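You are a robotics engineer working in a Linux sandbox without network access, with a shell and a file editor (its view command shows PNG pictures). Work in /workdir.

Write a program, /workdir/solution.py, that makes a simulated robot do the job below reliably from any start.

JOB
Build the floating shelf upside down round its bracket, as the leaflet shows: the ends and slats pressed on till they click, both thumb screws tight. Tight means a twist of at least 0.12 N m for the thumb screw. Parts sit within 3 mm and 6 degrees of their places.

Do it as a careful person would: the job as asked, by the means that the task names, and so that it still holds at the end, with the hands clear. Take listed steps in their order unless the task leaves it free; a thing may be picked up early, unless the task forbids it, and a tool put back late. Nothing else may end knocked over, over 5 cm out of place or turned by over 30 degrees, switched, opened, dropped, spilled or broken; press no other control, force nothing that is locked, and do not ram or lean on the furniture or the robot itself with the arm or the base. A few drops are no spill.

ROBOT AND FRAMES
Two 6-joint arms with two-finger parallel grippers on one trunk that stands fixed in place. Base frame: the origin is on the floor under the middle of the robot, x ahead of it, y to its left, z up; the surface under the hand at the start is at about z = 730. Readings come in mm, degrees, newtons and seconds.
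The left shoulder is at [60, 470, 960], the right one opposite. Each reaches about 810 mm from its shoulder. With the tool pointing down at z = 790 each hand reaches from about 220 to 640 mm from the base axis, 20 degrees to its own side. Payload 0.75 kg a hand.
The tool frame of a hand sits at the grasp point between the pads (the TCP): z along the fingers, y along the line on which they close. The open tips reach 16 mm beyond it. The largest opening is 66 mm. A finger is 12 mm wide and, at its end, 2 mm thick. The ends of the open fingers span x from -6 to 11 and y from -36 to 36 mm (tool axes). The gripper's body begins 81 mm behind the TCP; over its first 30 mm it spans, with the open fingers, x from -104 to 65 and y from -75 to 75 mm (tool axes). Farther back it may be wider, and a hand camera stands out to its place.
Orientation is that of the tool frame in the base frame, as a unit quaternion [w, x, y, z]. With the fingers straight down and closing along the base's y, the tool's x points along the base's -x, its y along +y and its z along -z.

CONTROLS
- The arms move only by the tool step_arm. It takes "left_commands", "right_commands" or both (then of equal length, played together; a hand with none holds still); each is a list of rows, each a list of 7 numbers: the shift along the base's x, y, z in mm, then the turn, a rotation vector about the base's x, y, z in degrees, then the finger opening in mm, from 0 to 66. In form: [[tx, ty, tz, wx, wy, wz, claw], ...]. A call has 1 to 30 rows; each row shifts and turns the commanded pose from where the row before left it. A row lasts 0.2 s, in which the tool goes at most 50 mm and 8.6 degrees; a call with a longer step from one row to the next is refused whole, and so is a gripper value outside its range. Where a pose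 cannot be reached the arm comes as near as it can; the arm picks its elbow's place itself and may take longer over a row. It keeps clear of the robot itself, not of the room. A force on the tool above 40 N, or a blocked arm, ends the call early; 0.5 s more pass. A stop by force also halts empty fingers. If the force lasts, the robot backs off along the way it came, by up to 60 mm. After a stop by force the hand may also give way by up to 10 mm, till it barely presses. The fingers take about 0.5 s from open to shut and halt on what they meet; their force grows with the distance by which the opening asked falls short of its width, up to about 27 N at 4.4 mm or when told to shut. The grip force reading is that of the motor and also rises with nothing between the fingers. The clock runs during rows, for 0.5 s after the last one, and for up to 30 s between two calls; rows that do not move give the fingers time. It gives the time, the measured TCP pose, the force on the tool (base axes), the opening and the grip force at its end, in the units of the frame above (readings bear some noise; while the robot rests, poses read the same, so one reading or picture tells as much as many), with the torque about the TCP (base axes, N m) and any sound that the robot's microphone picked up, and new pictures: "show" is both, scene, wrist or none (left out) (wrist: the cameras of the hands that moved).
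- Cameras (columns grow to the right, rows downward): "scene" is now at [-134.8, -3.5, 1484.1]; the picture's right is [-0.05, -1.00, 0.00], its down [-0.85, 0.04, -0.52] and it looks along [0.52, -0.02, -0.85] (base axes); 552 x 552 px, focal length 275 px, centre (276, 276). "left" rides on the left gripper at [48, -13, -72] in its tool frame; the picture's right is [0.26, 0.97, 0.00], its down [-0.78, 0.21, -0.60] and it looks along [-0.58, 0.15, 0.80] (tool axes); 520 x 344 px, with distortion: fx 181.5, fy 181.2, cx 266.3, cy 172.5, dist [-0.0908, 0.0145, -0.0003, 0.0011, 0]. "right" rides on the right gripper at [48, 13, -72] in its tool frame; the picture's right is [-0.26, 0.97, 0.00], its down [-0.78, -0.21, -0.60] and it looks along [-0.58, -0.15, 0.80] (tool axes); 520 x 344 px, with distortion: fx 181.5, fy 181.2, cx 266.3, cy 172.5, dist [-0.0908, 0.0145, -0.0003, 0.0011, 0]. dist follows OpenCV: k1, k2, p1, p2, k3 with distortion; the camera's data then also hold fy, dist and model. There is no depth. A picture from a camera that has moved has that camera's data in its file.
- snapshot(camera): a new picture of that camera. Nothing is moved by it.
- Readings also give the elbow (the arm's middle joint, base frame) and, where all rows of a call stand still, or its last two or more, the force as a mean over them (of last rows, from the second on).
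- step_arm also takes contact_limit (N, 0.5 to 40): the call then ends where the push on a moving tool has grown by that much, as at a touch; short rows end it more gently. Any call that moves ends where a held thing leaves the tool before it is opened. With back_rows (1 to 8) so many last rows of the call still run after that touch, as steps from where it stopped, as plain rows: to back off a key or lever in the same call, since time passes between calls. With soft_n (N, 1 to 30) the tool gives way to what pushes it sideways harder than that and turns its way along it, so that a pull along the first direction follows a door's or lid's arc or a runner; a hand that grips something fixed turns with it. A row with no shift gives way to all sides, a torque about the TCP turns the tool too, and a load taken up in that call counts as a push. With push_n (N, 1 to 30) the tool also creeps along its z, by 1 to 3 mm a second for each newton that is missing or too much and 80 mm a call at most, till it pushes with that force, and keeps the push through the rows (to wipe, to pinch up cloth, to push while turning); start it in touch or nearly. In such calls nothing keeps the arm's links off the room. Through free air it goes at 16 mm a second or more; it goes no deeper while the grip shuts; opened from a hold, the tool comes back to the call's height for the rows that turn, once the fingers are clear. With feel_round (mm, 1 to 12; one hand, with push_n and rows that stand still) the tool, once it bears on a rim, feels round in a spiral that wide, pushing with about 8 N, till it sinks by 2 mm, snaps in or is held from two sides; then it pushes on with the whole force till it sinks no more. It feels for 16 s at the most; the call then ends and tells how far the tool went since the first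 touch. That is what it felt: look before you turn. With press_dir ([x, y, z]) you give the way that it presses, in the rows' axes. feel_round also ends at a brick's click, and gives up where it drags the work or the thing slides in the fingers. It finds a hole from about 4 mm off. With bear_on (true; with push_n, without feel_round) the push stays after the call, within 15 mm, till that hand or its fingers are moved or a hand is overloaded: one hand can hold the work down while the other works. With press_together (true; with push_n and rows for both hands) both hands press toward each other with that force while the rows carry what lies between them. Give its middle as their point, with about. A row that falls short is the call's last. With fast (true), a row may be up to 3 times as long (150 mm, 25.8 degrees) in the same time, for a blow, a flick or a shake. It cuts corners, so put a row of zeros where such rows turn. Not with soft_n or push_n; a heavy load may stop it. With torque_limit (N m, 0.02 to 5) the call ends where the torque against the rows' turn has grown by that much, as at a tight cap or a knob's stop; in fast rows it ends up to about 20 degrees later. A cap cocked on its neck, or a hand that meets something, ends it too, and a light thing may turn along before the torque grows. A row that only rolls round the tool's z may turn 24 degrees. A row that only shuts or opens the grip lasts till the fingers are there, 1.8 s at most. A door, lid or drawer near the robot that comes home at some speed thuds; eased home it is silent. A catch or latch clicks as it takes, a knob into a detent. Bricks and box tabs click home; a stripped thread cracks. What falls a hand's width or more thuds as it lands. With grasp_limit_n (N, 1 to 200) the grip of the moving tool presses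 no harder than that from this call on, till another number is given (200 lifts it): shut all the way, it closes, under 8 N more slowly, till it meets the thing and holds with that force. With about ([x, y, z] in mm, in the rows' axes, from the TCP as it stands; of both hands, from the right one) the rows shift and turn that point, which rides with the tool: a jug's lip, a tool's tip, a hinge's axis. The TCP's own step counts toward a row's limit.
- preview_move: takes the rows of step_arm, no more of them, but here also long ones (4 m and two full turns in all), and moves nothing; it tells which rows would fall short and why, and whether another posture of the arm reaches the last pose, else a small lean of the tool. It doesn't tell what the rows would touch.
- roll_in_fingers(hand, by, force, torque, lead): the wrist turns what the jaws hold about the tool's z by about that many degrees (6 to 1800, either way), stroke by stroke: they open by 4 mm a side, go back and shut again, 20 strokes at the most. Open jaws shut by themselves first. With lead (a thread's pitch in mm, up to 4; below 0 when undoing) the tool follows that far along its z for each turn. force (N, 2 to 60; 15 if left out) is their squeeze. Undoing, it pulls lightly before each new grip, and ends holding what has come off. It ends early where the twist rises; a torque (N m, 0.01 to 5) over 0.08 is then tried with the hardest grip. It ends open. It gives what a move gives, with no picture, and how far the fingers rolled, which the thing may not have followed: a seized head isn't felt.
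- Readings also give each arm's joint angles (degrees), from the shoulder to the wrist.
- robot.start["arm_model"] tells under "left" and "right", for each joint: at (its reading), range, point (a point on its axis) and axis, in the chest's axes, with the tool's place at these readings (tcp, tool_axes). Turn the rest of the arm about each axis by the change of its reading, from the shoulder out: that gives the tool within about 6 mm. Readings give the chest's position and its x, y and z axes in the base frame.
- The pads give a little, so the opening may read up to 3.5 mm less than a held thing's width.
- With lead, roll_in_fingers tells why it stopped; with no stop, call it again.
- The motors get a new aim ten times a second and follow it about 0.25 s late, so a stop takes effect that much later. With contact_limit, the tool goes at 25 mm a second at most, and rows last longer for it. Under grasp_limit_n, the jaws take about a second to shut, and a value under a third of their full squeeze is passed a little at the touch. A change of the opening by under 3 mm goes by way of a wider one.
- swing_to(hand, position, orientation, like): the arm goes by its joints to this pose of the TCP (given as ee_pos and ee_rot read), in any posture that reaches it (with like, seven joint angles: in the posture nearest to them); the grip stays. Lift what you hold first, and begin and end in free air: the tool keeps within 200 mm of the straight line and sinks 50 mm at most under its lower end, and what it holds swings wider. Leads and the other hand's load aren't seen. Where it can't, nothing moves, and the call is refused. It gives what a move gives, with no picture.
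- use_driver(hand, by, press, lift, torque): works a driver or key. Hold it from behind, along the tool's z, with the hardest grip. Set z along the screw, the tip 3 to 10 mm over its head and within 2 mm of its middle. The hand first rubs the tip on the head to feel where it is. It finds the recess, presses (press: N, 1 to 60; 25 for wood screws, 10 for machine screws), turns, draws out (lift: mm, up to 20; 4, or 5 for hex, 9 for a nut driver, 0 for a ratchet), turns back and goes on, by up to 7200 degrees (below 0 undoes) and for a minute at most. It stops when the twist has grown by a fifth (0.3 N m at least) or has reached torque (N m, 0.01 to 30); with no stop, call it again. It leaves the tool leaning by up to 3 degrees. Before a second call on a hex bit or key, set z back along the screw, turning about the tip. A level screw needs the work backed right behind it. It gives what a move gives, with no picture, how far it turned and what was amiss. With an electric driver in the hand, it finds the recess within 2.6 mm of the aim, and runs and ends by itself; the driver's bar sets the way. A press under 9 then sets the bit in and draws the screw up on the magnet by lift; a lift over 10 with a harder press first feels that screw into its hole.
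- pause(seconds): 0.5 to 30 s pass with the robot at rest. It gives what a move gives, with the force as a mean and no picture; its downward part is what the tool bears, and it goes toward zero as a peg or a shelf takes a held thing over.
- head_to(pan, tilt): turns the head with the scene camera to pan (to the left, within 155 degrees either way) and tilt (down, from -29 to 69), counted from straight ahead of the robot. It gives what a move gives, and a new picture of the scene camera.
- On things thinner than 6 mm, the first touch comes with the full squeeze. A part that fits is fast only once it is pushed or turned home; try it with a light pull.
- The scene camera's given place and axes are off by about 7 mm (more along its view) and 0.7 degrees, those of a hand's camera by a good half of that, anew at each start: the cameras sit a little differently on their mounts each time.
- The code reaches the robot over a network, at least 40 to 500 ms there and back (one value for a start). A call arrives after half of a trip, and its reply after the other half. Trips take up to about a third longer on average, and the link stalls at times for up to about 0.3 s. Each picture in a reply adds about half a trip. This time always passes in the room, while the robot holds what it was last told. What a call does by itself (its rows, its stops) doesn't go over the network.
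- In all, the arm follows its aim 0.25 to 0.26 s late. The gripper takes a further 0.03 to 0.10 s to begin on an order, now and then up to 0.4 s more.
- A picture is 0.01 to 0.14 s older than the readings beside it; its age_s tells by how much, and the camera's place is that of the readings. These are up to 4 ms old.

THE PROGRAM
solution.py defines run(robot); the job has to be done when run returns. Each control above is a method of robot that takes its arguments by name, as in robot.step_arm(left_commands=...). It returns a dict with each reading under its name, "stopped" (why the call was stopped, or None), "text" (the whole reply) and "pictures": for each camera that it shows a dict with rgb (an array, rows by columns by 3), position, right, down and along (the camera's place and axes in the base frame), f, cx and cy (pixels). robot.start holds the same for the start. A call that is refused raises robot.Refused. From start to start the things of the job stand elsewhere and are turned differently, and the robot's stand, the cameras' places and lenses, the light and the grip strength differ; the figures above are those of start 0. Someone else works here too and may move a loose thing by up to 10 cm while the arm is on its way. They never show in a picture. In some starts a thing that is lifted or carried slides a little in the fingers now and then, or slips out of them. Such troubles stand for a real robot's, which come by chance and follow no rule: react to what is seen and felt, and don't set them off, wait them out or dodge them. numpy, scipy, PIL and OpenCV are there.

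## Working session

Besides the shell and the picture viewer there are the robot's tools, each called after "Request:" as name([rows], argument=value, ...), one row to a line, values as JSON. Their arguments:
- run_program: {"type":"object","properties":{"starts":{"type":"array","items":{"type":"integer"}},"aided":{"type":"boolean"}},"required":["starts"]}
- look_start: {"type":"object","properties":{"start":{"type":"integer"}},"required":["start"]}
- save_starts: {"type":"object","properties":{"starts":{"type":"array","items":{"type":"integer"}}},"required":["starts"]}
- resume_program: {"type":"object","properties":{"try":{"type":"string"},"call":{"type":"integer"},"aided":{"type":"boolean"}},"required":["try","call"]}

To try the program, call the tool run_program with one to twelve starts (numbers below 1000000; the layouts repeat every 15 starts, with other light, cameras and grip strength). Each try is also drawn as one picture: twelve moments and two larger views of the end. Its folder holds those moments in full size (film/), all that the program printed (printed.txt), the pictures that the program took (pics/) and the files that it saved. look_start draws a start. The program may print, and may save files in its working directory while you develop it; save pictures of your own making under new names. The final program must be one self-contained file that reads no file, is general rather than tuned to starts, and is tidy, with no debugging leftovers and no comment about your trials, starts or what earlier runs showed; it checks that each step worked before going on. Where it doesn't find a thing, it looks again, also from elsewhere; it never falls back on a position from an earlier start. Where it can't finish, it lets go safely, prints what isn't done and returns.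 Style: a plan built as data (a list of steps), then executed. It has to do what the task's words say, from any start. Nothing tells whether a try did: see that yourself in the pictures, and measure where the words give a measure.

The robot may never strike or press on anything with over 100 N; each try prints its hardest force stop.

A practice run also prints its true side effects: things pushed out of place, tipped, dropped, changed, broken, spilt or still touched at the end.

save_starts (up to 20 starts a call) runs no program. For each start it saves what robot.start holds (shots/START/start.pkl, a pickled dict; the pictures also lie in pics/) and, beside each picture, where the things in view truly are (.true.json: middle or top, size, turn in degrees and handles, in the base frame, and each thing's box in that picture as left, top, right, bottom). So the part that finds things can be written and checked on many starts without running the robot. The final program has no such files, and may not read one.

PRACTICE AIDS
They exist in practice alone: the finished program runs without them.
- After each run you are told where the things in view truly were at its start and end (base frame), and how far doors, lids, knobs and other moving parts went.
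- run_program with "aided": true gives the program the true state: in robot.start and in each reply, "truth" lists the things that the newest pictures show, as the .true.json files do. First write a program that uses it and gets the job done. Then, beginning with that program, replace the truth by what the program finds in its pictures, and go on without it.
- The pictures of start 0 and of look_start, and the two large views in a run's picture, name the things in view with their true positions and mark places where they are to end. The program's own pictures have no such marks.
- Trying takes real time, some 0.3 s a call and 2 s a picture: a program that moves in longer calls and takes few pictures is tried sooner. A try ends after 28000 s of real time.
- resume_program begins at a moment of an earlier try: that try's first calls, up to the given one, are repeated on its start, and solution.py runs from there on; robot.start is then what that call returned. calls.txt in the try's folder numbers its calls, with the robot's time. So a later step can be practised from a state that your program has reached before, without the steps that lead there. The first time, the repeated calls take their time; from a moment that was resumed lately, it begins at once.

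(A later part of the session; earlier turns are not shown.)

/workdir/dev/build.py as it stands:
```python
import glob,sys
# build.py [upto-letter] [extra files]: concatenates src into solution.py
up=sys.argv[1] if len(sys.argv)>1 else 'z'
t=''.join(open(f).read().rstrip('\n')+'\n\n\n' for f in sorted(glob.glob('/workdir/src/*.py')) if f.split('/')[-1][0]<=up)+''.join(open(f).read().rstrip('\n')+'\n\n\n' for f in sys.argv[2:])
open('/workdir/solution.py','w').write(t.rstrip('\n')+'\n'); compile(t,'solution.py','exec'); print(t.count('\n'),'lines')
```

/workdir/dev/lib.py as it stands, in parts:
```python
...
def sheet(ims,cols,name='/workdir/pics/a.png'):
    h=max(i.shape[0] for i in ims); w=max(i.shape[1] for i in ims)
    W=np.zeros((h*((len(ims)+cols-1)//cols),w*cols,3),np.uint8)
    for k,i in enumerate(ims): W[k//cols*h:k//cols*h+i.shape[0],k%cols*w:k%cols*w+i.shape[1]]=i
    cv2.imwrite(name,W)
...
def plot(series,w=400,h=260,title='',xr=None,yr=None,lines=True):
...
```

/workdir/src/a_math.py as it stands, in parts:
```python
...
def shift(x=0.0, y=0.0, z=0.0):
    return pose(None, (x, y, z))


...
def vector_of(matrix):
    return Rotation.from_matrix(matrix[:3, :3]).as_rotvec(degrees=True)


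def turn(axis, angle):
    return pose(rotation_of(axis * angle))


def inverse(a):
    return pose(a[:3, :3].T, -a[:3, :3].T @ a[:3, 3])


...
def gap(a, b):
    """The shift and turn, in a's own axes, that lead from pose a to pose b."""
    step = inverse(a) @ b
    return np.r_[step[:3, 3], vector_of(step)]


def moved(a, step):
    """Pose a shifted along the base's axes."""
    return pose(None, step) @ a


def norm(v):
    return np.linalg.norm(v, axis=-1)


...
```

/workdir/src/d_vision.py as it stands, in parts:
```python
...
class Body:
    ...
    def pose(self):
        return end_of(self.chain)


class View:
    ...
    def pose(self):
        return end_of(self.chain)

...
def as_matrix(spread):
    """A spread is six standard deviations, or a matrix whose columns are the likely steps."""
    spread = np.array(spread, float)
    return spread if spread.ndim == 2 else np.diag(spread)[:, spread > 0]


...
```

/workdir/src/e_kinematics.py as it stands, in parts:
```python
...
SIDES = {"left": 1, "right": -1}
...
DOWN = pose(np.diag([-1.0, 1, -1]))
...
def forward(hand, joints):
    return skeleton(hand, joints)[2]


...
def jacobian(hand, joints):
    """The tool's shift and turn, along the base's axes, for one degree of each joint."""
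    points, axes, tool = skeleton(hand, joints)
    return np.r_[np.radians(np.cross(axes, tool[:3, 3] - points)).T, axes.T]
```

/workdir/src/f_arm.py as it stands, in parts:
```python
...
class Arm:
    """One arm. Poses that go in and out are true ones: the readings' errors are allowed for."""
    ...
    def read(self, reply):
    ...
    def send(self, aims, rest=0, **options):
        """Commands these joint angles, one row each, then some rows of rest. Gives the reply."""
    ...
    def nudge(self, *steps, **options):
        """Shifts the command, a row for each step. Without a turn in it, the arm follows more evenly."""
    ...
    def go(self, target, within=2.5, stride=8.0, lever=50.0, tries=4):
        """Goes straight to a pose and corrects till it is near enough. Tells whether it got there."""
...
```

Request:
run_program(starts=[0,1,2,3])

```text
start 0: the program ran to its end; ended at 283 s after 153 calls; force stops 0; side effects: none; picture: runs/014_start0/film.png
truly, at the start (base frame, mm): notched rib middle [412.0, 195.0, 757.0], turned -92.0 degrees; notched rib middle [304.0, 247.0, 757.0], turned -4.0 degrees; notched rib middle [352.0, 295.0, 757.0], turned -175.0 degrees; long spar middle [425.0, 165.0, 755.0], turned 0.0 degrees; wall bracket middle [323.0, -50.0, 754.0], turned -90.0 degrees; shelf end piece middle [459.0, 255.0, 758.0], turned 96.0 degrees; shelf end piece middle [465.0, 295.0, 758.0], turned -88.0 degrees; plain slat middle [425.0, -388.0, 754.0], turned 0.0 degrees; drilled slat middle [425.0, -298.0, 754.0], turned 0.0 degrees; thumb screw middle [436.0, 348.0, 754.0], turned -176.0 degrees; thumb screw middle [418.0, -34.0, 754.0], turned -84.0 degrees; floating shelf parts board middle [425.0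, -50.0, 746.0], turned -90.0 degrees; shelf top panel middle [524.0, -50.0, 763.0], turned -90.0 degrees
truly, at the end (base frame, mm): notched rib middle [412.0, 195.0, 757.0], turned -92.0 degrees; notched rib middle [304.0, 247.0, 757.0], turned -4.0 degrees; notched rib middle [352.0, 295.0, 757.0], turned -175.0 degrees; long spar middle [425.0, 165.0, 755.0], turned 0.0 degrees; wall bracket middle [323.0, -50.0, 754.0], turned -90.0 degrees; shelf end piece middle [459.0, 255.0, 758.0], turned 96.0 degrees; shelf end piece middle [465.0, 295.0, 758.0], turned -88.0 degrees; plain slat middle [425.0, -388.0, 754.0], turned 0.0 degrees; drilled slat middle [425.0, -298.0, 754.0], turned 0.0 degrees; thumb screw middle [436.0, 348.0, 754.0], turned -176.0 degrees; thumb screw middle [418.0, -34.0, 754.0], turned -84.0 degrees; floating shelf parts board middle [425.0, -50.0, 746.0], turned -90.0 degrees; shelf top panel middle [524.0, -50.0, 763.0], turned -90.0 degrees; floating shelf leaflet middle [769.0, -36.0, 863.0], turned -101.0 degrees; round foot middle [520.0, -545.0, 739.0], turned -90.0 degrees; finial collar middle [520.0, -625.0, 735.0], turned -90.0 degrees
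t: 283.1
left_ee_pos: [458.1, 76.2, 867.4]
left_ee_rot: [0.105, 0.686, 0.72, 0.016]
left_force: [-4.4, 5.3, 0.6]
left_mean force: [-4.03, 3.39, 0.69]
left_ft_torque: [-0.06, -0.09, -0.03]
left_gripper_width: 66.0
left_grip_force: 0.1
left_joint angles: [45.4, 38.6, 0.0, 69.8, -2.5, 59.6, -40.8]
left_elbow: [224.4, 301.5, 1158.0]
right_ee_pos: [256.4, -521.3, 1001.1]
right_ee_rot: [-0.01, 0.002, 1.0, 0.014]
right_force: [0.0, -0.2, -0.3]
right_mean force: [0.04, 0.15, 0.03]
right_ft_torque: [0.02, 0.04, 0.02]
right_gripper_width: 66.0
right_grip_force: 0.0
right_joint angles: [-15.9, -27.8, 0.0, 127.9, 1.3, 81.4, -15.9]
right_elbow: [-22.1, -447.7, 1252.7]
left joints allow a turn about the tool's z of: [130.0, -210.0]
chest position: [-0.1, -0.1, 960.0]
chest axes: [[1.0, 0.0, 0.0], [0.0, 1.0, 0.0], [0.0, 0.0, 1.0]]
head pan, tilt: [-2.7, 58.7]

start 1: the program ran to its end; ended at 248 s after 153 calls; force stops 0; side effects: none; picture: runs/014_start1/film.png
truly, at the start (base frame, mm): notched rib middle [415.0, 118.0, 757.0], turned 180.0 degrees; notched rib middle [324.0, 368.0, 757.0], turned -90.0 degrees; notched rib middle [305.0, 402.0, 757.0], turned -91.0 degrees; long spar middle [425.0, 265.0, 755.0], turned 0.0 degrees; wall bracket middle [323.0, 50.0, 754.0], turned -90.0 degrees; shelf end piece middle [318.0, 329.0, 758.0], turned -90.0 degrees; shelf end piece middle [465.0, 395.0, 758.0], turned -88.0 degrees; plain slat middle [425.0, -288.0, 754.0], turned 0.0 degrees; drilled slat middle [425.0, -198.0, 754.0], turned 0.0 degrees; thumb screw middle [414.0, 232.0, 754.0], turned 92.0 degrees; thumb screw middle [513.0, 439.0, 754.0], turned -55.0 degrees; floating shelf parts board middle [425.0, 50.0, 746.0], turned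 -90.0 degrees; shelf top panel middle [524.0, 50.0, 763.0], turned -90.0 degrees; floating shelf leaflet middle [752.0, 94.0, 863.0], turned -96.0 degrees
truly, at the end (base frame, mm): notched rib middle [415.0, 118.0, 757.0], turned 180.0 degrees; notched rib middle [324.0, 368.0, 757.0], turned -90.0 degrees; notched rib middle [305.0, 402.0, 757.0], turned -91.0 degrees; long spar middle [425.0, 265.0, 755.0], turned 0.0 degrees; wall bracket middle [323.0, 50.0, 754.0], turned -90.0 degrees; shelf end piece middle [318.0, 329.0, 758.0], turned -90.0 degrees; shelf end piece middle [465.0, 395.0, 758.0], turned -88.0 degrees; plain slat middle [425.0, -288.0, 754.0], turned 0.0 degrees; drilled slat middle [425.0, -198.0, 754.0], turned 0.0 degrees; thumb screw middle [414.0, 232.0, 754.0], turned 92.0 degrees; thumb screw middle [513.0, 439.0, 754.0], turned -55.0 degrees; floating shelf parts board middle [425.0, 50.0, 746.0], turned -90.0 degrees; shelf top panel middle [524.0, 50.0, 763.0], turned -90.0 degrees; floating shelf leaflet middle [752.0, 94.0, 863.0], turned -96.0 degrees; round foot middle [520.0, -445.0, 739.0], turned -90.0 degrees; tapered stem middle [610.0, -445.0, 741.0], turned -90.0 degrees
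t: 248.4
left_ee_pos: [255.2, 520.8, 1004.4]
left_ee_rot: [0.01, -0.001, 1.0, 0.0]
left_force: [0.1, 0.2, -0.6]
left_mean force: [-0.24, -0.17, 0.14]
left_ft_torque: [-0.01, 0.02, -0.03]
left_gripper_width: 65.9
left_grip_force: 0.1
left_joint angles: [-15.0, -30.1, 0.0, 128.8, 0.4, 80.2, -14.9]
left_elbow: [-35.7, 445.5, 1248.3]
right_ee_pos: [420.0, -60.3, 877.8]
right_ee_rot: [-0.096, 0.733, -0.673, 0.024]
right_force: [5.9, 5.8, -2.0]
right_mean force: [5.28, 6.67, -2.12]
right_ft_torque: [0.01, 0.1, -0.01]
right_gripper_width: 66.1
right_grip_force: 0.0
right_joint angles: [49.9, 35.6, 0.0, 72.9, -3.7, 60.7, -43.6]
right_elbow: [203.9, -298.4, 1168.2]
right joints allow a turn about the tool's z of: [210.0, -130.0]
chest position: [-0.0, 0.1, 959.9]
chest axes: [[1.0, 0.0, 0.0], [0.0, 1.0, 0.0], [0.0, 0.0, 1.0]]
head pan, tilt: [6.1, 46.7]

start 2: the program ran to its end; ended at 281 s after 155 calls; force stops 0; side effects: none; picture: runs/014_start2/film.png
truly, at the start (base frame, mm): notched rib middle [370.0, 270.0, 757.0], turned -87.0 degrees; notched rib middle [374.0, 318.0, 757.0], turned -90.0 degrees; notched rib middle [378.0, 366.0, 757.0], turned -93.0 degrees; long spar middle [443.0, 221.0, 755.0], turned -178.0 degrees; wall bracket middle [373.0, 0.0, 754.0], turned -90.0 degrees; shelf end piece middle [515.0, 285.0, 758.0], turned -92.0 degrees; shelf end piece middle [555.0, 358.0, 758.0], turned 32.0 degrees; plain slat middle [475.0, -338.0, 754.0], turned 0.0 degrees; drilled slat middle [475.0, -248.0, 754.0], turned 0.0 degrees; thumb screw middle [484.0, 104.0, 754.0], turned -85.0 degrees; thumb screw middle [619.0, 295.0, 758.0], turned -90.0 degrees; floating shelf parts board middle [475.0, 0.0, 746.0], turned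 -90.0 degrees; shelf top panel middle [574.0, 0.0, 763.0], turned -90.0 degrees
truly, at the end (base frame, mm): notched rib middle [370.0, 270.0, 757.0], turned -87.0 degrees; notched rib middle [374.0, 318.0, 757.0], turned -90.0 degrees; notched rib middle [378.0, 366.0, 757.0], turned -93.0 degrees; long spar middle [443.0, 221.0, 755.0], turned -178.0 degrees; wall bracket middle [373.0, 0.0, 754.0], turned -90.0 degrees; shelf end piece middle [515.0, 285.0, 758.0], turned -92.0 degrees; shelf end piece middle [555.0, 358.0, 758.0], turned 32.0 degrees; plain slat middle [475.0, -338.0, 754.0], turned 0.0 degrees; drilled slat middle [475.0, -248.0, 754.0], turned 0.0 degrees; thumb screw middle [484.0, 104.0, 754.0], turned -85.0 degrees; thumb screw middle [619.0, 295.0, 758.0], turned -90.0 degrees; floating shelf parts board middle [475.0, 0.0, 746.0], turned -90.0 degrees; shelf top panel middle [574.0, 0.0, 763.0], turned -90.0 degrees; round foot middle [570.0, -495.0, 739.0], turned -90.0 degrees; finial collar middle [570.0, -575.0, 735.0], turned -90.0 degrees; ball bead middle [570.0, -665.0, 744.0], turned -90.0 degrees
t: 280.7
left_ee_pos: [394.3, 59.4, 824.5]
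left_ee_rot: [0.063, 0.717, 0.695, -0.005]
left_force: [-2.6, 2.4, -0.5]
left_mean force: [-2.01, 1.92, -0.46]
left_ft_torque: [0.05, 0.12, 0.01]
left_gripper_width: 66.0
left_grip_force: 0.0
left_joint angles: [50.9, 39.0, 0.0, 77.3, -0.1, 56.4, -40.8]
left_elbow: [207.2, 286.9, 1156.3]
right_ee_pos: [260.0, -519.0, 1003.8]
right_ee_rot: [-0.006, 0.002, 1.0, 0.015]
right_force: [-0.3, 0.5, 0.0]
right_mean force: [-0.11, 0.14, -0.02]
right_ft_torque: [0.01, -0.02, -0.02]
right_gripper_width: 65.9
right_grip_force: 0.0
right_joint angles: [-15.2, -27.5, 0.0, 127.1, 1.5, 81.6, -15.2]
right_elbow: [-20.8, -448.5, 1258.0]
left joints allow a turn about the tool's z of: [130.0, -210.0]
chest position: [-0.0, -0.0, 960.0]
chest axes: [[1.0, 0.0, 0.0], [0.0, 1.0, 0.0], [0.0, 0.0, 1.0]]
head pan, tilt: [-1.0, 53.5]

start 3: the program ran to its end; ended at 256 s after 154 calls; force stops 0; side effects: none; picture: runs/014_start3/film.png
truly, at the start (base frame, mm): notched rib middle [370.0, 270.0, 757.0], turned -87.0 degrees; notched rib middle [466.0, 103.0, 757.0], turned 16.0 degrees; notched rib middle [409.0, 355.0, 757.0], turned 148.0 degrees; long spar middle [451.0, 219.0, 755.0], turned 180.0 degrees; wall bracket middle [373.0, 0.0, 754.0], turned -90.0 degrees; shelf end piece middle [515.0, 285.0, 758.0], turned -92.0 degrees; shelf end piece middle [555.0, 369.0, 758.0], turned 36.0 degrees; plain slat middle [475.0, -338.0, 754.0], turned 0.0 degrees; drilled slat middle [475.0, -248.0, 754.0], turned 0.0 degrees; thumb screw middle [450.0, 179.0, 754.0], turned 173.0 degrees; thumb screw middle [659.0, 239.0, 743.0], turned 8.0 degrees; floating shelf parts board middle [475.0, 0.0, 746.0], turned -90.0 degrees; shelf top panel middle [574.0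, 0.0, 763.0], turned -90.0 degrees
truly, at the end (base frame, mm): notched rib middle [370.0, 270.0, 757.0], turned -87.0 degrees; notched rib middle [466.0, 103.0, 757.0], turned 16.0 degrees; notched rib middle [409.0, 355.0, 757.0], turned 148.0 degrees; long spar middle [451.0, 219.0, 755.0], turned 180.0 degrees; wall bracket middle [373.0, 0.0, 754.0], turned -90.0 degrees; shelf end piece middle [515.0, 285.0, 758.0], turned -92.0 degrees; shelf end piece middle [555.0, 369.0, 758.0], turned 36.0 degrees; plain slat middle [475.0, -338.0, 754.0], turned 0.0 degrees; drilled slat middle [475.0, -248.0, 754.0], turned 0.0 degrees; thumb screw middle [450.0, 179.0, 754.0], turned 173.0 degrees; thumb screw middle [659.0, 239.0, 743.0], turned 8.0 degrees; floating shelf parts board middle [475.0, 0.0, 746.0], turned -90.0 degrees; shelf top panel middle [574.0, 0.0, 763.0], turned -90.0 degrees; floating shelf leaflet middle [807.0, -31.0, 863.0], turned -101.0 degrees; round foot middle [570.0, -495.0, 739.0], turned -90.0 degrees
t: 256.2
left_ee_pos: [258.3, 519.3, 1006.3]
left_ee_rot: [0.007, 0.0, 1.0, -0.004]
left_force: [-0.1, -0.1, -0.3]
left_mean force: [0.16, -0.14, -0.01]
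left_ft_torque: [-0.01, 0.03, -0.02]
left_gripper_width: 66.3
left_grip_force: 0.1
left_joint angles: [-14.7, -29.2, 0.0, 127.8, 0.7, 80.8, -14.8]
left_elbow: [-30.3, 446.9, 1253.3]
right_ee_pos: [449.4, -89.0, 864.0]
right_ee_rot: [0.093, -0.695, 0.713, 0.002]
right_force: [1.9, 2.6, 3.6]
right_mean force: [1.64, 1.99, 3.29]
right_ft_torque: [-0.1, 0.19, 0.0]
right_gripper_width: 65.6
right_grip_force: 0.0
right_joint angles: [44.3, 36.6, 0.0, 73.9, 0.3, 58.8, -44.3]
right_elbow: [225.0, -310.6, 1163.4]
right joints allow a turn about the tool's z of: [220.0, -130.0]
chest position: [0.1, 0.0, 960.0]
chest axes: [[1.0, 0.0, 0.0], [0.0, 1.0, 0.0], [0.0, 0.0, 1.0]]
head pan, tilt: [-0.8, 52.4]
```

```bash
cd /workdir; export OMP_NUM_THREADS=1 OPENBLAS_NUM_THREADS=1; cat > dev/id0.py <<'EOF'
exec(open('/workdir/dev/lib.py').read())
ims=[]
for s in (0,1):
    L=pickle.load(open(f'runs/014_start{s}/log.pkl','rb')); h=L[0]['h']
    D=[];T=[];N=[];Q=[]
    for e in L:
        r=e['r']; J=jacobian(h,e['q']); w=np.r_[r[h+'_mean force'],r[h+'_ft_torque']]
        tau=-(J[:3].T@w[:3]*np.degrees(1)/1000+J[3:].T@w[3:]); D.append(e['c']-e['q']); T.append(tau); N.append(e['n']); Q.append(e['q'])
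    D,T,N,Q=map(np.array,(D,T,N,Q))
    ims+=[plot([(D[N==n,j],T[N==n,j]) for n in range(4)],title=f's{s} j{j}',lines=False,w=330,h=240) for j in range(6)]
    print(s,[np.polyfit(D[:,j],T[:,j],1).round(2) for j in range(6)])
    sg=-SIDES[h]; R=np.array([np.delete(e['r'][h+'_joint angles'],2)*(sg,1,1,sg,1,sg) for e in L]); print('reading-vs-solve',(R-Q).mean(0),(R-Q).std(0))
print(L[3]['r'][h+'_ee_rot'],L[3]['r'][h+'_ee_pos'],L[3]['r'].keys())
sheet(ims,6)
EOF
python dev/id0.py
```

```text
0 [array([0.6 , 0.01]), array([ 0.59, -0.13]), array([ 1.11, -0.33]), array([ 0.06, -0.01]), array([0.02, 0.11]), array([0.01, 0.01])]
reading-vs-solve [ 0.01  0.04 -0.05 -0.01  0.05  0.06] [0.04 0.05 0.06 0.08 0.08 0.09]
1 [array([ 0.12, -0.02]), array([ 0.43, -0.32]), array([ 1.63, -0.06]), array([0.05, 0.01]), array([0.62, 0.02]), array([0., 0.])]
reading-vs-solve [ 0.    0.03 -0.05 -0.01  0.05 -0.05] [0.04 0.04 0.06 0.09 0.07 0.1 ]
[0.005, 0.017, 1.0, 0.006] [403.3, -157.3, 856.9] dict_keys(['stopped', 'text', 't', 'left_ee_pos', 'left_ee_rot', 'left_force', 'left_mean force', 'left_ft_torque', 'left_gripper_width', 'left_grip_force', 'left_joint angles', 'left_elbow', 'right_ee_pos', 'right_ee_rot', 'right_force', 'right_mean force', 'right_ft_torque', 'right_gripper_width', 'right_grip_force', 'right_joint angles', 'right_elbow', "right joints allow a turn about the tool's z of", 'chest position', 'chest axes', 'head pan, tilt'])
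```

View /workdir/pics/a.png

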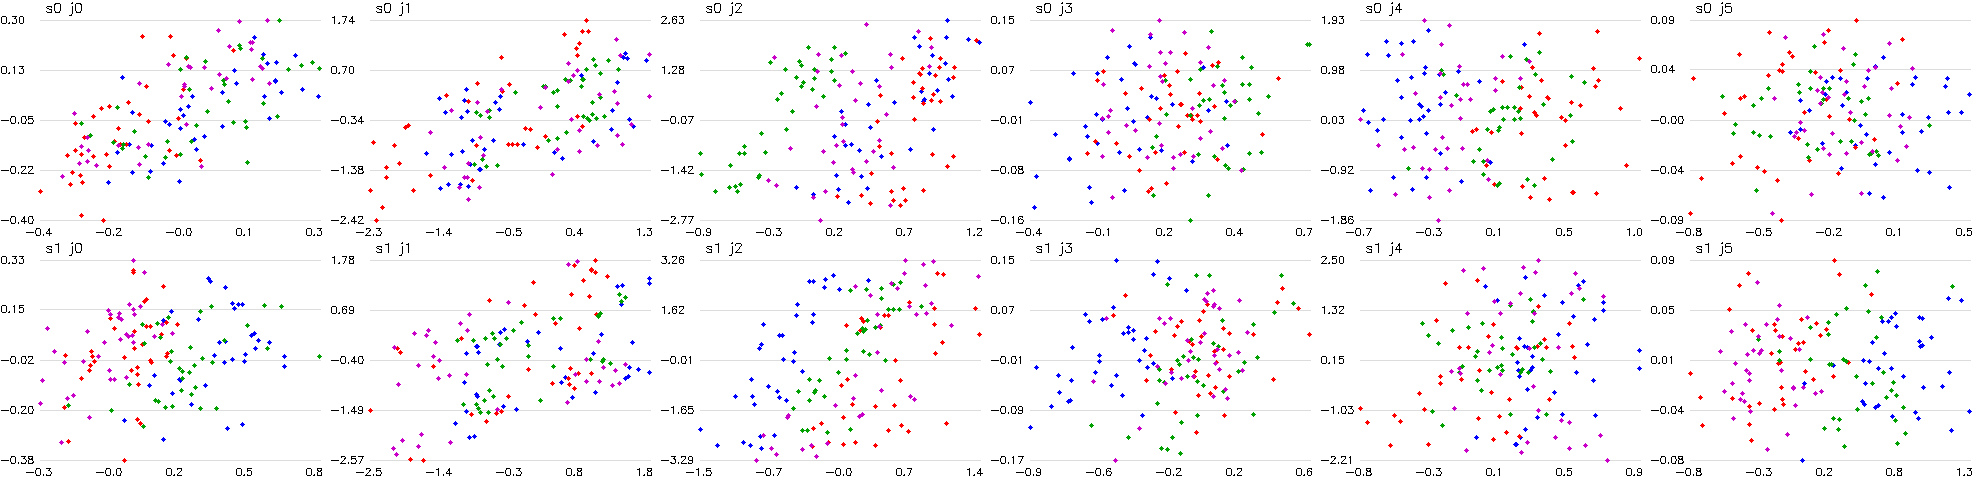

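```bash
cd /workdir; export OMP_NUM_THREADS=1 OPENBLAS_NUM_THREADS=1; cat > dev/id0.py <<'EOF'
exec(open('/workdir/dev/lib.py').read())
ims=[]
for s in (0,1,2):
    L=pickle.load(open(f'runs/014_start{s}/log.pkl','rb')); h=L[0]['h']
    C=np.array([e['c'] for e in L]); Q=np.array([e['q'] for e in L]); D=C-Q; dc=np.diff(C,axis=0,prepend=C[:1]); k=np.arange(len(L))
    ims+=[plot([(k[dc[:,j]>0],D[dc[:,j]>0,j]),(k[dc[:,j]<=0],D[dc[:,j]<=0,j])],title=f's{s} j{j}',lines=False,w=330,h=240) for j in range(6)]
sheet(ims,6)
EOF
python dev/id0.py
```

```text
(no output)
```

View /workdir/pics/a.png

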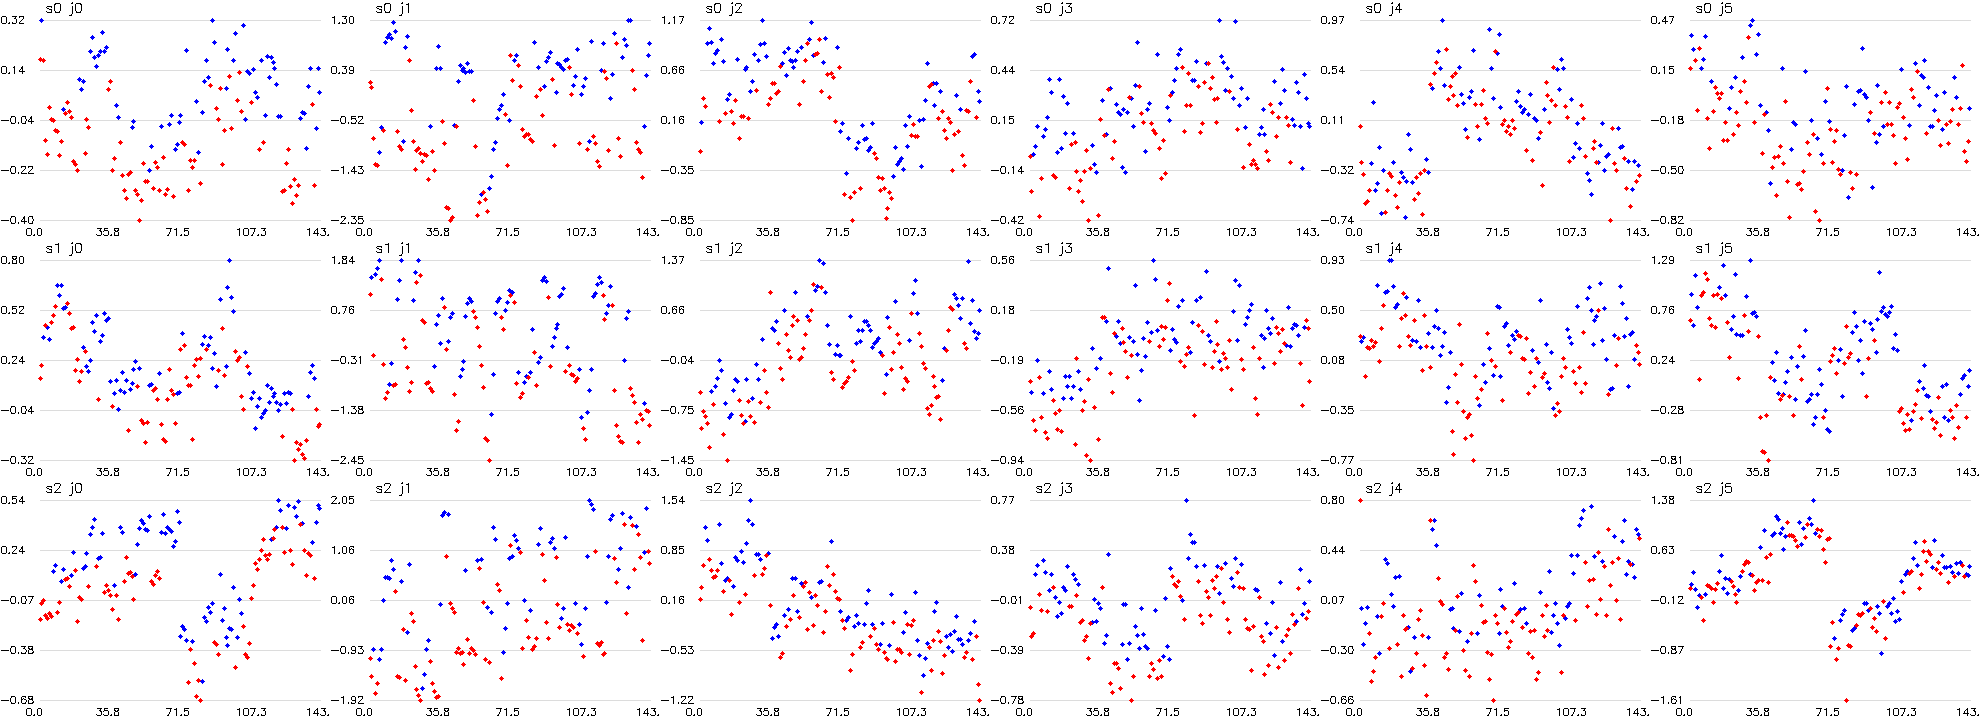

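```bash
cd /workdir; export OMP_NUM_THREADS=1 OPENBLAS_NUM_THREADS=1; cat > dev/id0.py <<'EOF'
exec(open('/workdir/dev/lib.py').read())
R=[];S=[];ST=[];DC=[];DQ=[];PD=[]
for s in range(4):
    L=pickle.load(open(f'runs/014_start{s}/log.pkl','rb')); h=L[0]['h']
    C=np.array([e['c'] for e in L]); Q=np.array([e['q'] for e in L]); D=C-Q
    for lag in (1,2,4,8,16):
        d=np.concatenate([D[n*36+lag:n*36+36]-D[n*36:n*36+36-lag] for n in range(4)]); print(s,lag,d.std(0))
    for k in range(2,len(L)):
        if L[k-2]['n']!=L[k]['n']: continue
        a,b=forward(h,C[k-1]),forward(h,C[k]); ST.append(np.r_[b[:3,3]-a[:3,3],vector_of(b@inverse(a))]); DC.append(C[k]-C[k-1]); DQ.append(Q[k]-Q[k-1]); PD.append(C[k-1]-C[k-2])
ST,DC,DQ,PD=map(np.array,(ST,DC,DQ,PD))
ims=[plot([(DC[m,j],DQ[m,j]-DC[m,j]) for m in (DC[:,j]*PD[:,j]>0,DC[:,j]*PD[:,j]<=0)],title=f'j{j} dq-dc vs dc',lines=False,w=500,h=330) for j in range(6)]
sheet(ims,3)
EOF
python dev/id0.py
```

```text
0 1 [0.15 0.69 0.31 0.22 0.27 0.27]
0 2 [0.18 0.99 0.35 0.25 0.3  0.29]
0 4 [0.18 1.28 0.38 0.24 0.33 0.3 ]
0 8 [0.21 1.39 0.44 0.24 0.32 0.31]
0 16 [0.24 1.17 0.4  0.29 0.34 0.31]
1 1 [0.15 0.7  0.38 0.3  0.29 0.32]
1 2 [0.19 1.08 0.46 0.31 0.33 0.36]
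1 4 [0.22 1.54 0.57 0.33 0.38 0.41]
1 8 [0.25 1.66 0.69 0.3  0.43 0.39]
1 16 [0.24 1.42 0.65 0.33 0.43 0.39]
2 1 [0.16 0.83 0.33 0.26 0.28 0.27]
2 2 [0.2  1.14 0.43 0.29 0.31 0.29]
2 4 [0.22 1.4  0.45 0.31 0.35 0.32]
2 8 [0.24 1.28 0.45 0.3  0.37 0.34]
2 16 [0.23 1.4  0.44 0.32 0.38 0.33]
3 1 [0.13 0.74 0.37 0.25 0.31 0.31]
3 2 [0.15 1.03 0.48 0.27 0.35 0.36]
3 4 [0.17 1.39 0.59 0.31 0.39 0.37]
3 8 [0.19 1.47 0.54 0.29 0.41 0.38]
3 16 [0.18 1.52 0.69 0.31 0.43 0.32]
```

View /workdir/pics/a.png

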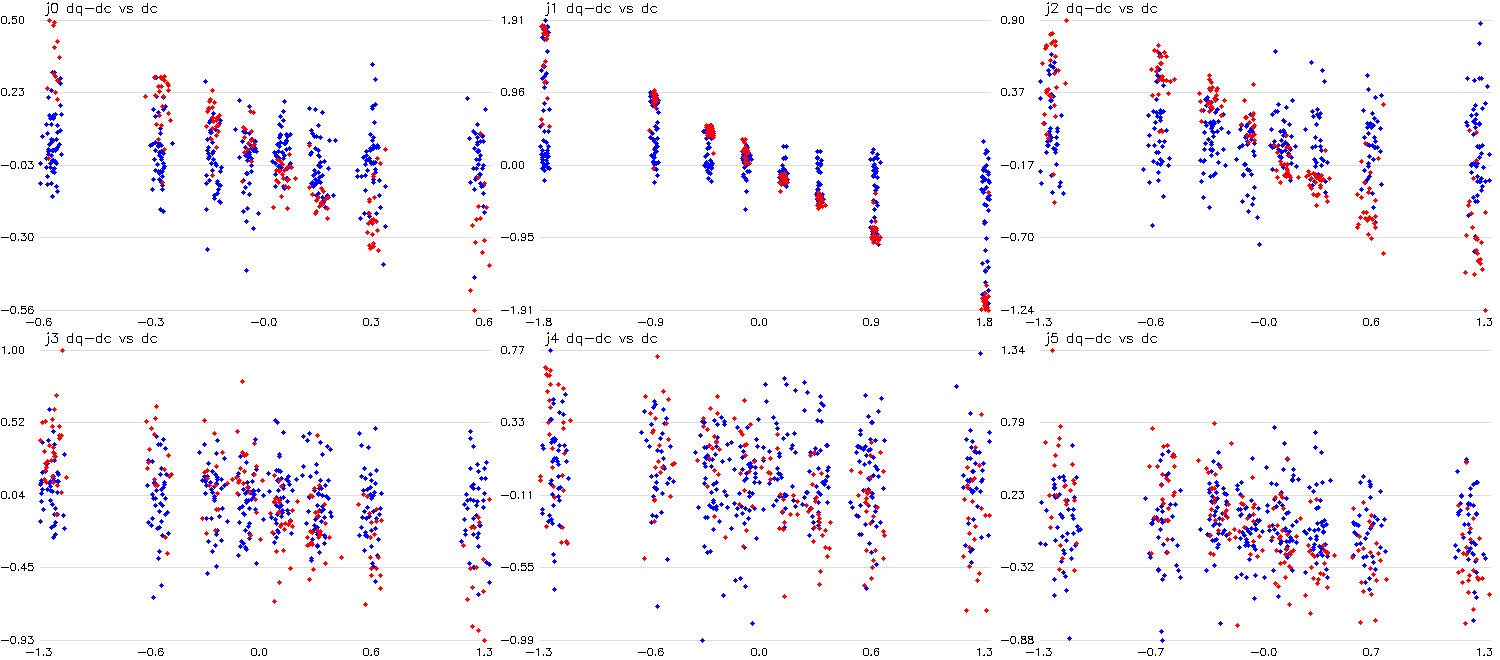

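```bash
cd /workdir; export OMP_NUM_THREADS=1 OPENBLAS_NUM_THREADS=1; cat > dev/id0.py <<'EOF'
exec(open('/workdir/dev/lib.py').read())
def rnd(C,kind):
    R=Rotation.from_matrix(C[:3,:3])
    if kind=='none': return C
    if kind=='rv2': R=Rotation.from_rotvec(R.as_rotvec().round(2))
    if kind=='q2': R=Rotation.from_quat(R.as_quat().round(2))
    if kind=='q3': R=Rotation.from_quat(R.as_quat().round(3))
    if kind=='e2': R=Rotation.from_euler('xyz',R.as_euler('xyz').round(2))
    return pose(R.as_matrix(),C[:3,3])
rng=np.random.default_rng(0)
for s in range(2):
    L=pickle.load(open(f'runs/014_start{s}/log.pkl','rb')); h=L[0]['h']
    for n in range(4):
        C=np.array([e['c'] for e in L if e['n']==n]); Q=np.array([e['q'] for e in L if e['n']==n]); F=[forward(h,c) for c in C]
        J=[np.linalg.inv(jacobian(h,c))[:,3:] for c in C]; J=np.array(J); R0=Rotation.from_matrix(np.array(F)[:,:3,:3]); sg=np.sign(np.diff(C,axis=0,prepend=C[:1]))
        out=[]
        for kind in ('none','rv2','q2','e2'):
            best=(9,)
            for o in rng.uniform(-.4,.4,(1 if kind=='none' else 3000,3)):
                R=Rotation.from_rotvec(o,degrees=True)*R0
                Rr={'none':lambda:R,'rv2':lambda:Rotation.from_rotvec(R.as_rotvec().round(2)),'q2':lambda:Rotation.from_quat(R.as_quat().round(2)),'e2':lambda:Rotation.from_euler('xyz',R.as_euler('xyz').round(2))}[kind]()
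                d=(C+np.einsum('kij,kj->ki',J,(Rr*R.inv()).as_rotvec(degrees=True))-Q-sg*[.1,0,0,.1,.08,.05])[1:,3:]
                best=min(best,(d.std(0).mean(),*d.std(0)))
            out.append((kind,np.round(best[1:],2).tolist()))
        print(s,n,out)
EOF
python dev/id0.py
```

```text
0 0 [('none', [0.15, 0.18, 0.2]), ('rv2', [0.13, 0.26, 0.2]), ('q2', [0.35, 0.49, 0.3]), ('e2', [0.18, 0.27, 0.26])]
0 1 [('none', [0.17, 0.25, 0.22]), ('rv2', [0.17, 0.33, 0.27]), ('q2', [0.47, 0.55, 0.48]), ('e2', [0.3, 0.31, 0.31])]
0 2 [('none', [0.13, 0.21, 0.22]), ('rv2', [0.2, 0.23, 0.24]), ('q2', [0.35, 0.48, 0.5]), ('e2', [0.2, 0.22, 0.29])]
0 3 [('none', [0.13, 0.22, 0.16]), ('rv2', [0.14, 0.28, 0.19]), ('q2', [0.37, 0.49, 0.37]), ('e2', [0.19, 0.3, 0.23])]
1 0 [('none', [0.16, 0.21, 0.29]), ('rv2', [0.19, 0.27, 0.26]), ('q2', [0.27, 0.58, 0.4]), ('e2', [0.18, 0.29, 0.28])]
1 1 [('none', [0.24, 0.32, 0.3]), ('rv2', [0.25, 0.31, 0.32]), ('q2', [0.5, 0.55, 0.5]), ('e2', [0.29, 0.31, 0.37])]
1 2 [('none', [0.18, 0.21, 0.28]), ('rv2', [0.19, 0.2, 0.31]), ('q2', [0.43, 0.43, 0.49]), ('e2', [0.2, 0.23, 0.3])]
1 3 [('none', [0.17, 0.25, 0.18]), ('rv2', [0.16, 0.33, 0.18]), ('q2', [0.39, 0.58, 0.38]), ('e2', [0.24, 0.33, 0.23])]
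```

```bash
cd /workdir; export OMP_NUM_THREADS=1 OPENBLAS_NUM_THREADS=1; cat > dev/id0.py <<'EOF'
exec(open('/workdir/dev/lib.py').read())
from scipy.ndimage import uniform_filter1d
DD=[];DC=[];PD=[];TT=[];ST=[]
for s in range(4):
    L=pickle.load(open(f'runs/014_start{s}/log.pkl','rb')); h=L[0]['h']
    for n in range(4):
        E=[e for e in L if e['n']==n]; C=np.array([e['c'] for e in E]); Q=np.array([e['q'] for e in E]); D=C-Q; D-=D.mean(0); dc=np.diff(C,axis=0)
        F=[forward(h,c) for c in C]; ST+=[gap(a,b) for a,b in zip(F[1:],F[2:])]
        DD.append(D[2:]); DC.append(dc[1:]); PD.append(dc[:-1]); TT.append(np.diff([e['r']['t'] for e in E])[1:])
DD,DC,PD,TT=map(np.concatenate,(DD,DC,PD,TT)); ST=np.array(ST)
A=np.c_[DC,np.sign(DC),PD]
for j in range(6):
    w=np.linalg.lstsq(A,DD[:,j],rcond=None)[0]; print(j,w.round(2),DD[:,j].std().round(2),(DD[:,j]-A@w).std().round(2))
Rz=DD-A@np.linalg.lstsq(A,DD,rcond=None)[0]; print(np.corrcoef(Rz.T))
ims=[plot([(DC[:,j],DD[:,j])],title=f'D{j} vs dc',lines=False,w=500,h=330) for j in (3,4,5)]
ims+=[plot([(norm(ST[:,:3]),abs(Rz[:,5]))],title='res5 vs shift',lines=False,w=500,h=330),plot([(norm(ST[:,3:]),abs(Rz[:,5]))],title='res5 vs turn',lines=False,w=500,h=330),plot([(Rz[:,0],Rz[:,5])],title='res5 vs res0',lines=False,w=500,h=330)]
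sheet(ims,3)
EOF
python dev/id0.py
```

```text
0 [ 0.15 -0.01 -0.01  0.01 -0.01  0.01  0.05  0.    0.01 -0.02  0.01 -0.01  0.06  0.    0.01 -0.01 -0.01  0.  ] 0.15 0.1
1 [-0.07  0.49  0.07  0.03  0.    0.03  0.05  0.05 -0.07  0.02  0.02  0.04 -0.05  0.41  0.01 -0.01 -0.    0.03] 0.94 0.53
2 [ 0.06 -0.04  0.1  -0.04  0.01 -0.02 -0.03  0.03  0.15  0.05 -0.03  0.01  0.03 -0.06  0.03 -0.01  0.    0.  ] 0.37 0.28
3 [ 0.04  0.    0.02  0.11  0.    0.03 -0.02  0.02 -0.02  0.05 -0.01 -0.01 -0.01 -0.   -0.01  0.01  0.02  0.02] 0.21 0.17
4 [-0.02  0.02  0.05 -0.    0.11  0.02  0.03  0.01 -0.   -0.01  0.05 -0.01 -0.03  0.04  0.04  0.01  0.   -0.01] 0.26 0.21
5 [-0.03  0.01 -0.01 -0.01  0.03  0.1   0.01 -0.02  0.01 -0.01 -0.03  0.04  0.01  0.01 -0.   -0.03 -0.01 -0.  ] 0.25 0.22
[[ 1.   -0.08  0.06 -0.5  -0.05  0.62]
 [-0.08  1.   -0.5   0.02  0.17 -0.05]
 [ 0.06 -0.5   1.   -0.09 -0.61  0.09]
 [-0.5   0.02 -0.09  1.    0.06 -0.68]
 [-0.05  0.17 -0.61  0.06  1.   -0.08]
 [ 0.62 -0.05  0.09 -0.68 -0.08  1.  ]]
```

View /workdir/pics/a.png

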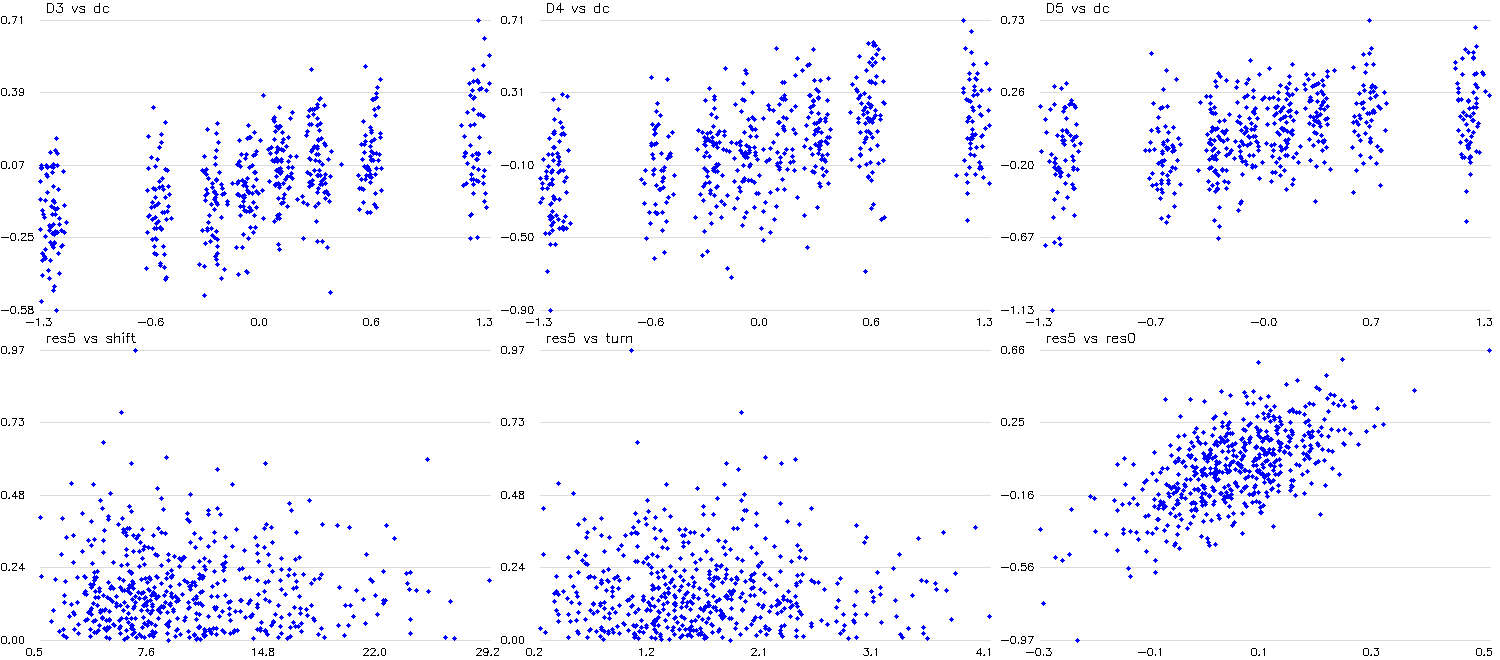

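```bash
cd /workdir; cat > dev/x8.py <<'EOF'
import pickle,os
def run(robot):
    arms={h:Arm(robot,h) for h in SIDES}; arms['left'].other=arms['right']; arms['right'].other=arms['left']
    S=int(os.getcwd().split('start')[-1]); h='right'; a=arms[h]; log=[]; E=np.eye(6)
    def rec(tag): log.append(dict(tag=tag,h=h,c=a.aim.copy(),q=a.joints,r={k:v for k,v in a.reply.items() if k not in('pictures','truth')}))
    if S==0:
        for n,T in enumerate((shift(400,-200,880)@DOWN, shift(450,-200,880)@turn(Z,45)@turn(Y,-20)@turn(Z,25)@DOWN)):
            a.go(T,5,35)
            for k in range(70): a.send([a.aim+E[5]*.07]); rec(('roll',n))
            for k in range(50): a.send([a.aim+E[4]*.07]); rec(('pitch',n))
    else:
        by={1:50,2:0}[S]; a.opening=0; T=shift({1:420,2:480}[S],by-150,790)@turn(Z,45)@turn(Y,{1:0,2:-25}[S])@DOWN
        a.go(moved(T,(0,0,60)),5,35); a.go(moved(T,(0,0,-10)),5)
        for k in range(10): a.nudge((0,0,-2.5),rest=3); rec('down')
        for k in range(10): a.send([a.aim+E[1]*.4],rest=4); rec('j1+')
        for j,amp in ((0,.15),(2,.3),(3,.3),(4,.3)):
            for sg in (1,1,1,-1,-1,-1,-1,-1,-1,1,1,1): a.send([a.aim+E[j]*amp*sg],rest=4); rec('j%d'%j)
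        for k in range(18): a.send([a.aim-E[1]*.5],rest=4); rec('j1-')
    pickle.dump(log,open('log.pkl','wb'))
EOF
python dev/build.py f dev/x8.py
```

```text
738 lines
```

Request:
run_program(starts=[0,1,2])

```text
start 0: the program ran to its end; ended at 251 s after 245 calls; force stops 0; side effects: none; picture: runs/015_start0/film.png
truly, at the start (base frame, mm): notched rib middle [412.0, 195.0, 757.0], turned -92.0 degrees; notched rib middle [304.0, 247.0, 757.0], turned -4.0 degrees; notched rib middle [352.0, 295.0, 757.0], turned -175.0 degrees; long spar middle [425.0, 165.0, 755.0], turned 0.0 degrees; wall bracket middle [323.0, -50.0, 754.0], turned -90.0 degrees; shelf end piece middle [459.0, 255.0, 758.0], turned 96.0 degrees; shelf end piece middle [465.0, 295.0, 758.0], turned -88.0 degrees; plain slat middle [425.0, -388.0, 754.0], turned 0.0 degrees; drilled slat middle [425.0, -298.0, 754.0], turned 0.0 degrees; thumb screw middle [436.0, 348.0, 754.0], turned -176.0 degrees; thumb screw middle [418.0, -34.0, 754.0], turned -84.0 degrees; floating shelf parts board middle [425.0, -50.0, 746.0], turned -90.0 degrees; shelf top panel middle [524.0, -50.0, 763.0], turned -90.0 degrees
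truly, at the end (base frame, mm): notched rib middle [412.0, 195.0, 757.0], turned -92.0 degrees; notched rib middle [304.0, 247.0, 757.0], turned -4.0 degrees; notched rib middle [352.0, 295.0, 757.0], turned -175.0 degrees; long spar middle [425.0, 165.0, 755.0], turned 0.0 degrees; wall bracket middle [323.0, -50.0, 754.0], turned -90.0 degrees; shelf end piece middle [459.0, 255.0, 758.0], turned 96.0 degrees; shelf end piece middle [465.0, 295.0, 758.0], turned -88.0 degrees; plain slat middle [425.0, -388.0, 754.0], turned 0.0 degrees; drilled slat middle [425.0, -298.0, 754.0], turned 0.0 degrees; thumb screw middle [436.0, 348.0, 754.0], turned -176.0 degrees; thumb screw middle [418.0, -34.0, 754.0], turned -84.0 degrees; floating shelf parts board middle [425.0, -50.0, 746.0], turned -90.0 degrees; shelf top panel middle [524.0, -50.0, 763.0], turned -90.0 degrees; floating shelf leaflet middle [769.0, -36.0, 863.0], turned -101.0 degrees; round foot middle [520.0, -545.0, 739.0], turned -90.0 degrees; tapered stem middle [610.0, -545.0, 741.0], turned -90.0 degrees

start 1: the program ran to its end; ended at 143 s after 88 calls; force stops 1, the hardest at 40 N; side effects: none; picture: runs/015_start1/film.png
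truly, at the start (base frame, mm): notched rib middle [415.0, 118.0, 757.0], turned 180.0 degrees; notched rib middle [324.0, 368.0, 757.0], turned -90.0 degrees; notched rib middle [305.0, 402.0, 757.0], turned -91.0 degrees; long spar middle [425.0, 265.0, 755.0], turned 0.0 degrees; wall bracket middle [323.0, 50.0, 754.0], turned -90.0 degrees; shelf end piece middle [318.0, 329.0, 758.0], turned -90.0 degrees; shelf end piece middle [465.0, 395.0, 758.0], turned -88.0 degrees; plain slat middle [425.0, -288.0, 754.0], turned 0.0 degrees; drilled slat middle [425.0, -198.0, 754.0], turned 0.0 degrees; thumb screw middle [414.0, 232.0, 754.0], turned 92.0 degrees; thumb screw middle [513.0, 439.0, 754.0], turned -55.0 degrees; floating shelf parts board middle [425.0, 50.0, 746.0], turned -90.0 degrees; shelf top panel middle [524.0, 50.0, 763.0], turned -90.0 degrees; floating shelf leaflet middle [752.0, 94.0, 863.0], turned -96.0 degrees
truly, at the end (base frame, mm): notched rib middle [415.0, 118.0, 757.0], turned 180.0 degrees; notched rib middle [324.0, 368.0, 757.0], turned -90.0 degrees; notched rib middle [305.0, 402.0, 757.0], turned -91.0 degrees; long spar middle [425.0, 265.0, 755.0], turned 0.0 degrees; wall bracket middle [323.0, 50.0, 754.0], turned -90.0 degrees; shelf end piece middle [318.0, 329.0, 758.0], turned -90.0 degrees; shelf end piece middle [465.0, 395.0, 758.0], turned -88.0 degrees; plain slat middle [425.0, -288.0, 754.0], turned 0.0 degrees; drilled slat middle [425.0, -198.0, 754.0], turned 0.0 degrees; thumb screw middle [414.0, 232.0, 754.0], turned 92.0 degrees; thumb screw middle [513.0, 439.0, 754.0], turned -55.0 degrees; floating shelf parts board middle [425.0, 50.0, 746.0], turned -90.0 degrees; shelf top panel middle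 [524.0, 50.0, 763.0], turned -90.0 degrees; floating shelf leaflet middle [752.0, 94.0, 863.0], turned -96.0 degrees; round foot middle [520.0, -445.0, 739.0], turned -90.0 degrees; tapered stem middle [610.0, -445.0, 741.0], turned -90.0 degrees

start 2: the program ran to its end; ended at 157 s after 89 calls; force stops 1, the hardest at 40 N; side effects: none; picture: runs/015_start2/film.png
truly, at the start (base frame, mm): notched rib middle [370.0, 270.0, 757.0], turned -87.0 degrees; notched rib middle [374.0, 318.0, 757.0], turned -90.0 degrees; notched rib middle [378.0, 366.0, 757.0], turned -93.0 degrees; long spar middle [443.0, 221.0, 755.0], turned -178.0 degrees; wall bracket middle [373.0, 0.0, 754.0], turned -90.0 degrees; shelf end piece middle [515.0, 285.0, 758.0], turned -92.0 degrees; shelf end piece middle [555.0, 358.0, 758.0], turned 32.0 degrees; plain slat middle [475.0, -338.0, 754.0], turned 0.0 degrees; drilled slat middle [475.0, -248.0, 754.0], turned 0.0 degrees; thumb screw middle [484.0, 104.0, 754.0], turned -85.0 degrees; thumb screw middle [619.0, 295.0, 758.0], turned -90.0 degrees; floating shelf parts board middle [475.0, 0.0, 746.0], turned -90.0 degrees; shelf top panel middle [574.0, 0.0, 763.0], turned -90.0 degrees
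truly, at the end (base frame, mm): notched rib middle [370.0, 270.0, 757.0], turned -87.0 degrees; notched rib middle [374.0, 318.0, 757.0], turned -90.0 degrees; notched rib middle [378.0, 366.0, 757.0], turned -93.0 degrees; long spar middle [443.0, 221.0, 755.0], turned -178.0 degrees; wall bracket middle [373.0, 0.0, 754.0], turned -90.0 degrees; shelf end piece middle [515.0, 285.0, 758.0], turned -92.0 degrees; shelf end piece middle [555.0, 358.0, 758.0], turned 32.0 degrees; plain slat middle [475.0, -338.0, 754.0], turned 0.0 degrees; drilled slat middle [475.0, -248.0, 754.0], turned 0.0 degrees; thumb screw middle [484.0, 104.0, 754.0], turned -85.0 degrees; thumb screw middle [619.0, 296.0, 758.0], turned -90.0 degrees; floating shelf parts board middle [475.0, 0.0, 746.0], turned -90.0 degrees; shelf top panel middle [574.0, 0.0, 763.0], turned -90.0 degrees; floating shelf leaflet middle [824.0, -49.0, 863.0], turned -77.0 degrees; round foot middle [570.0, -495.0, 739.0], turned -90.0 degrees; tapered stem middle [660.0, -495.0, 741.0], turned -90.0 degrees
```

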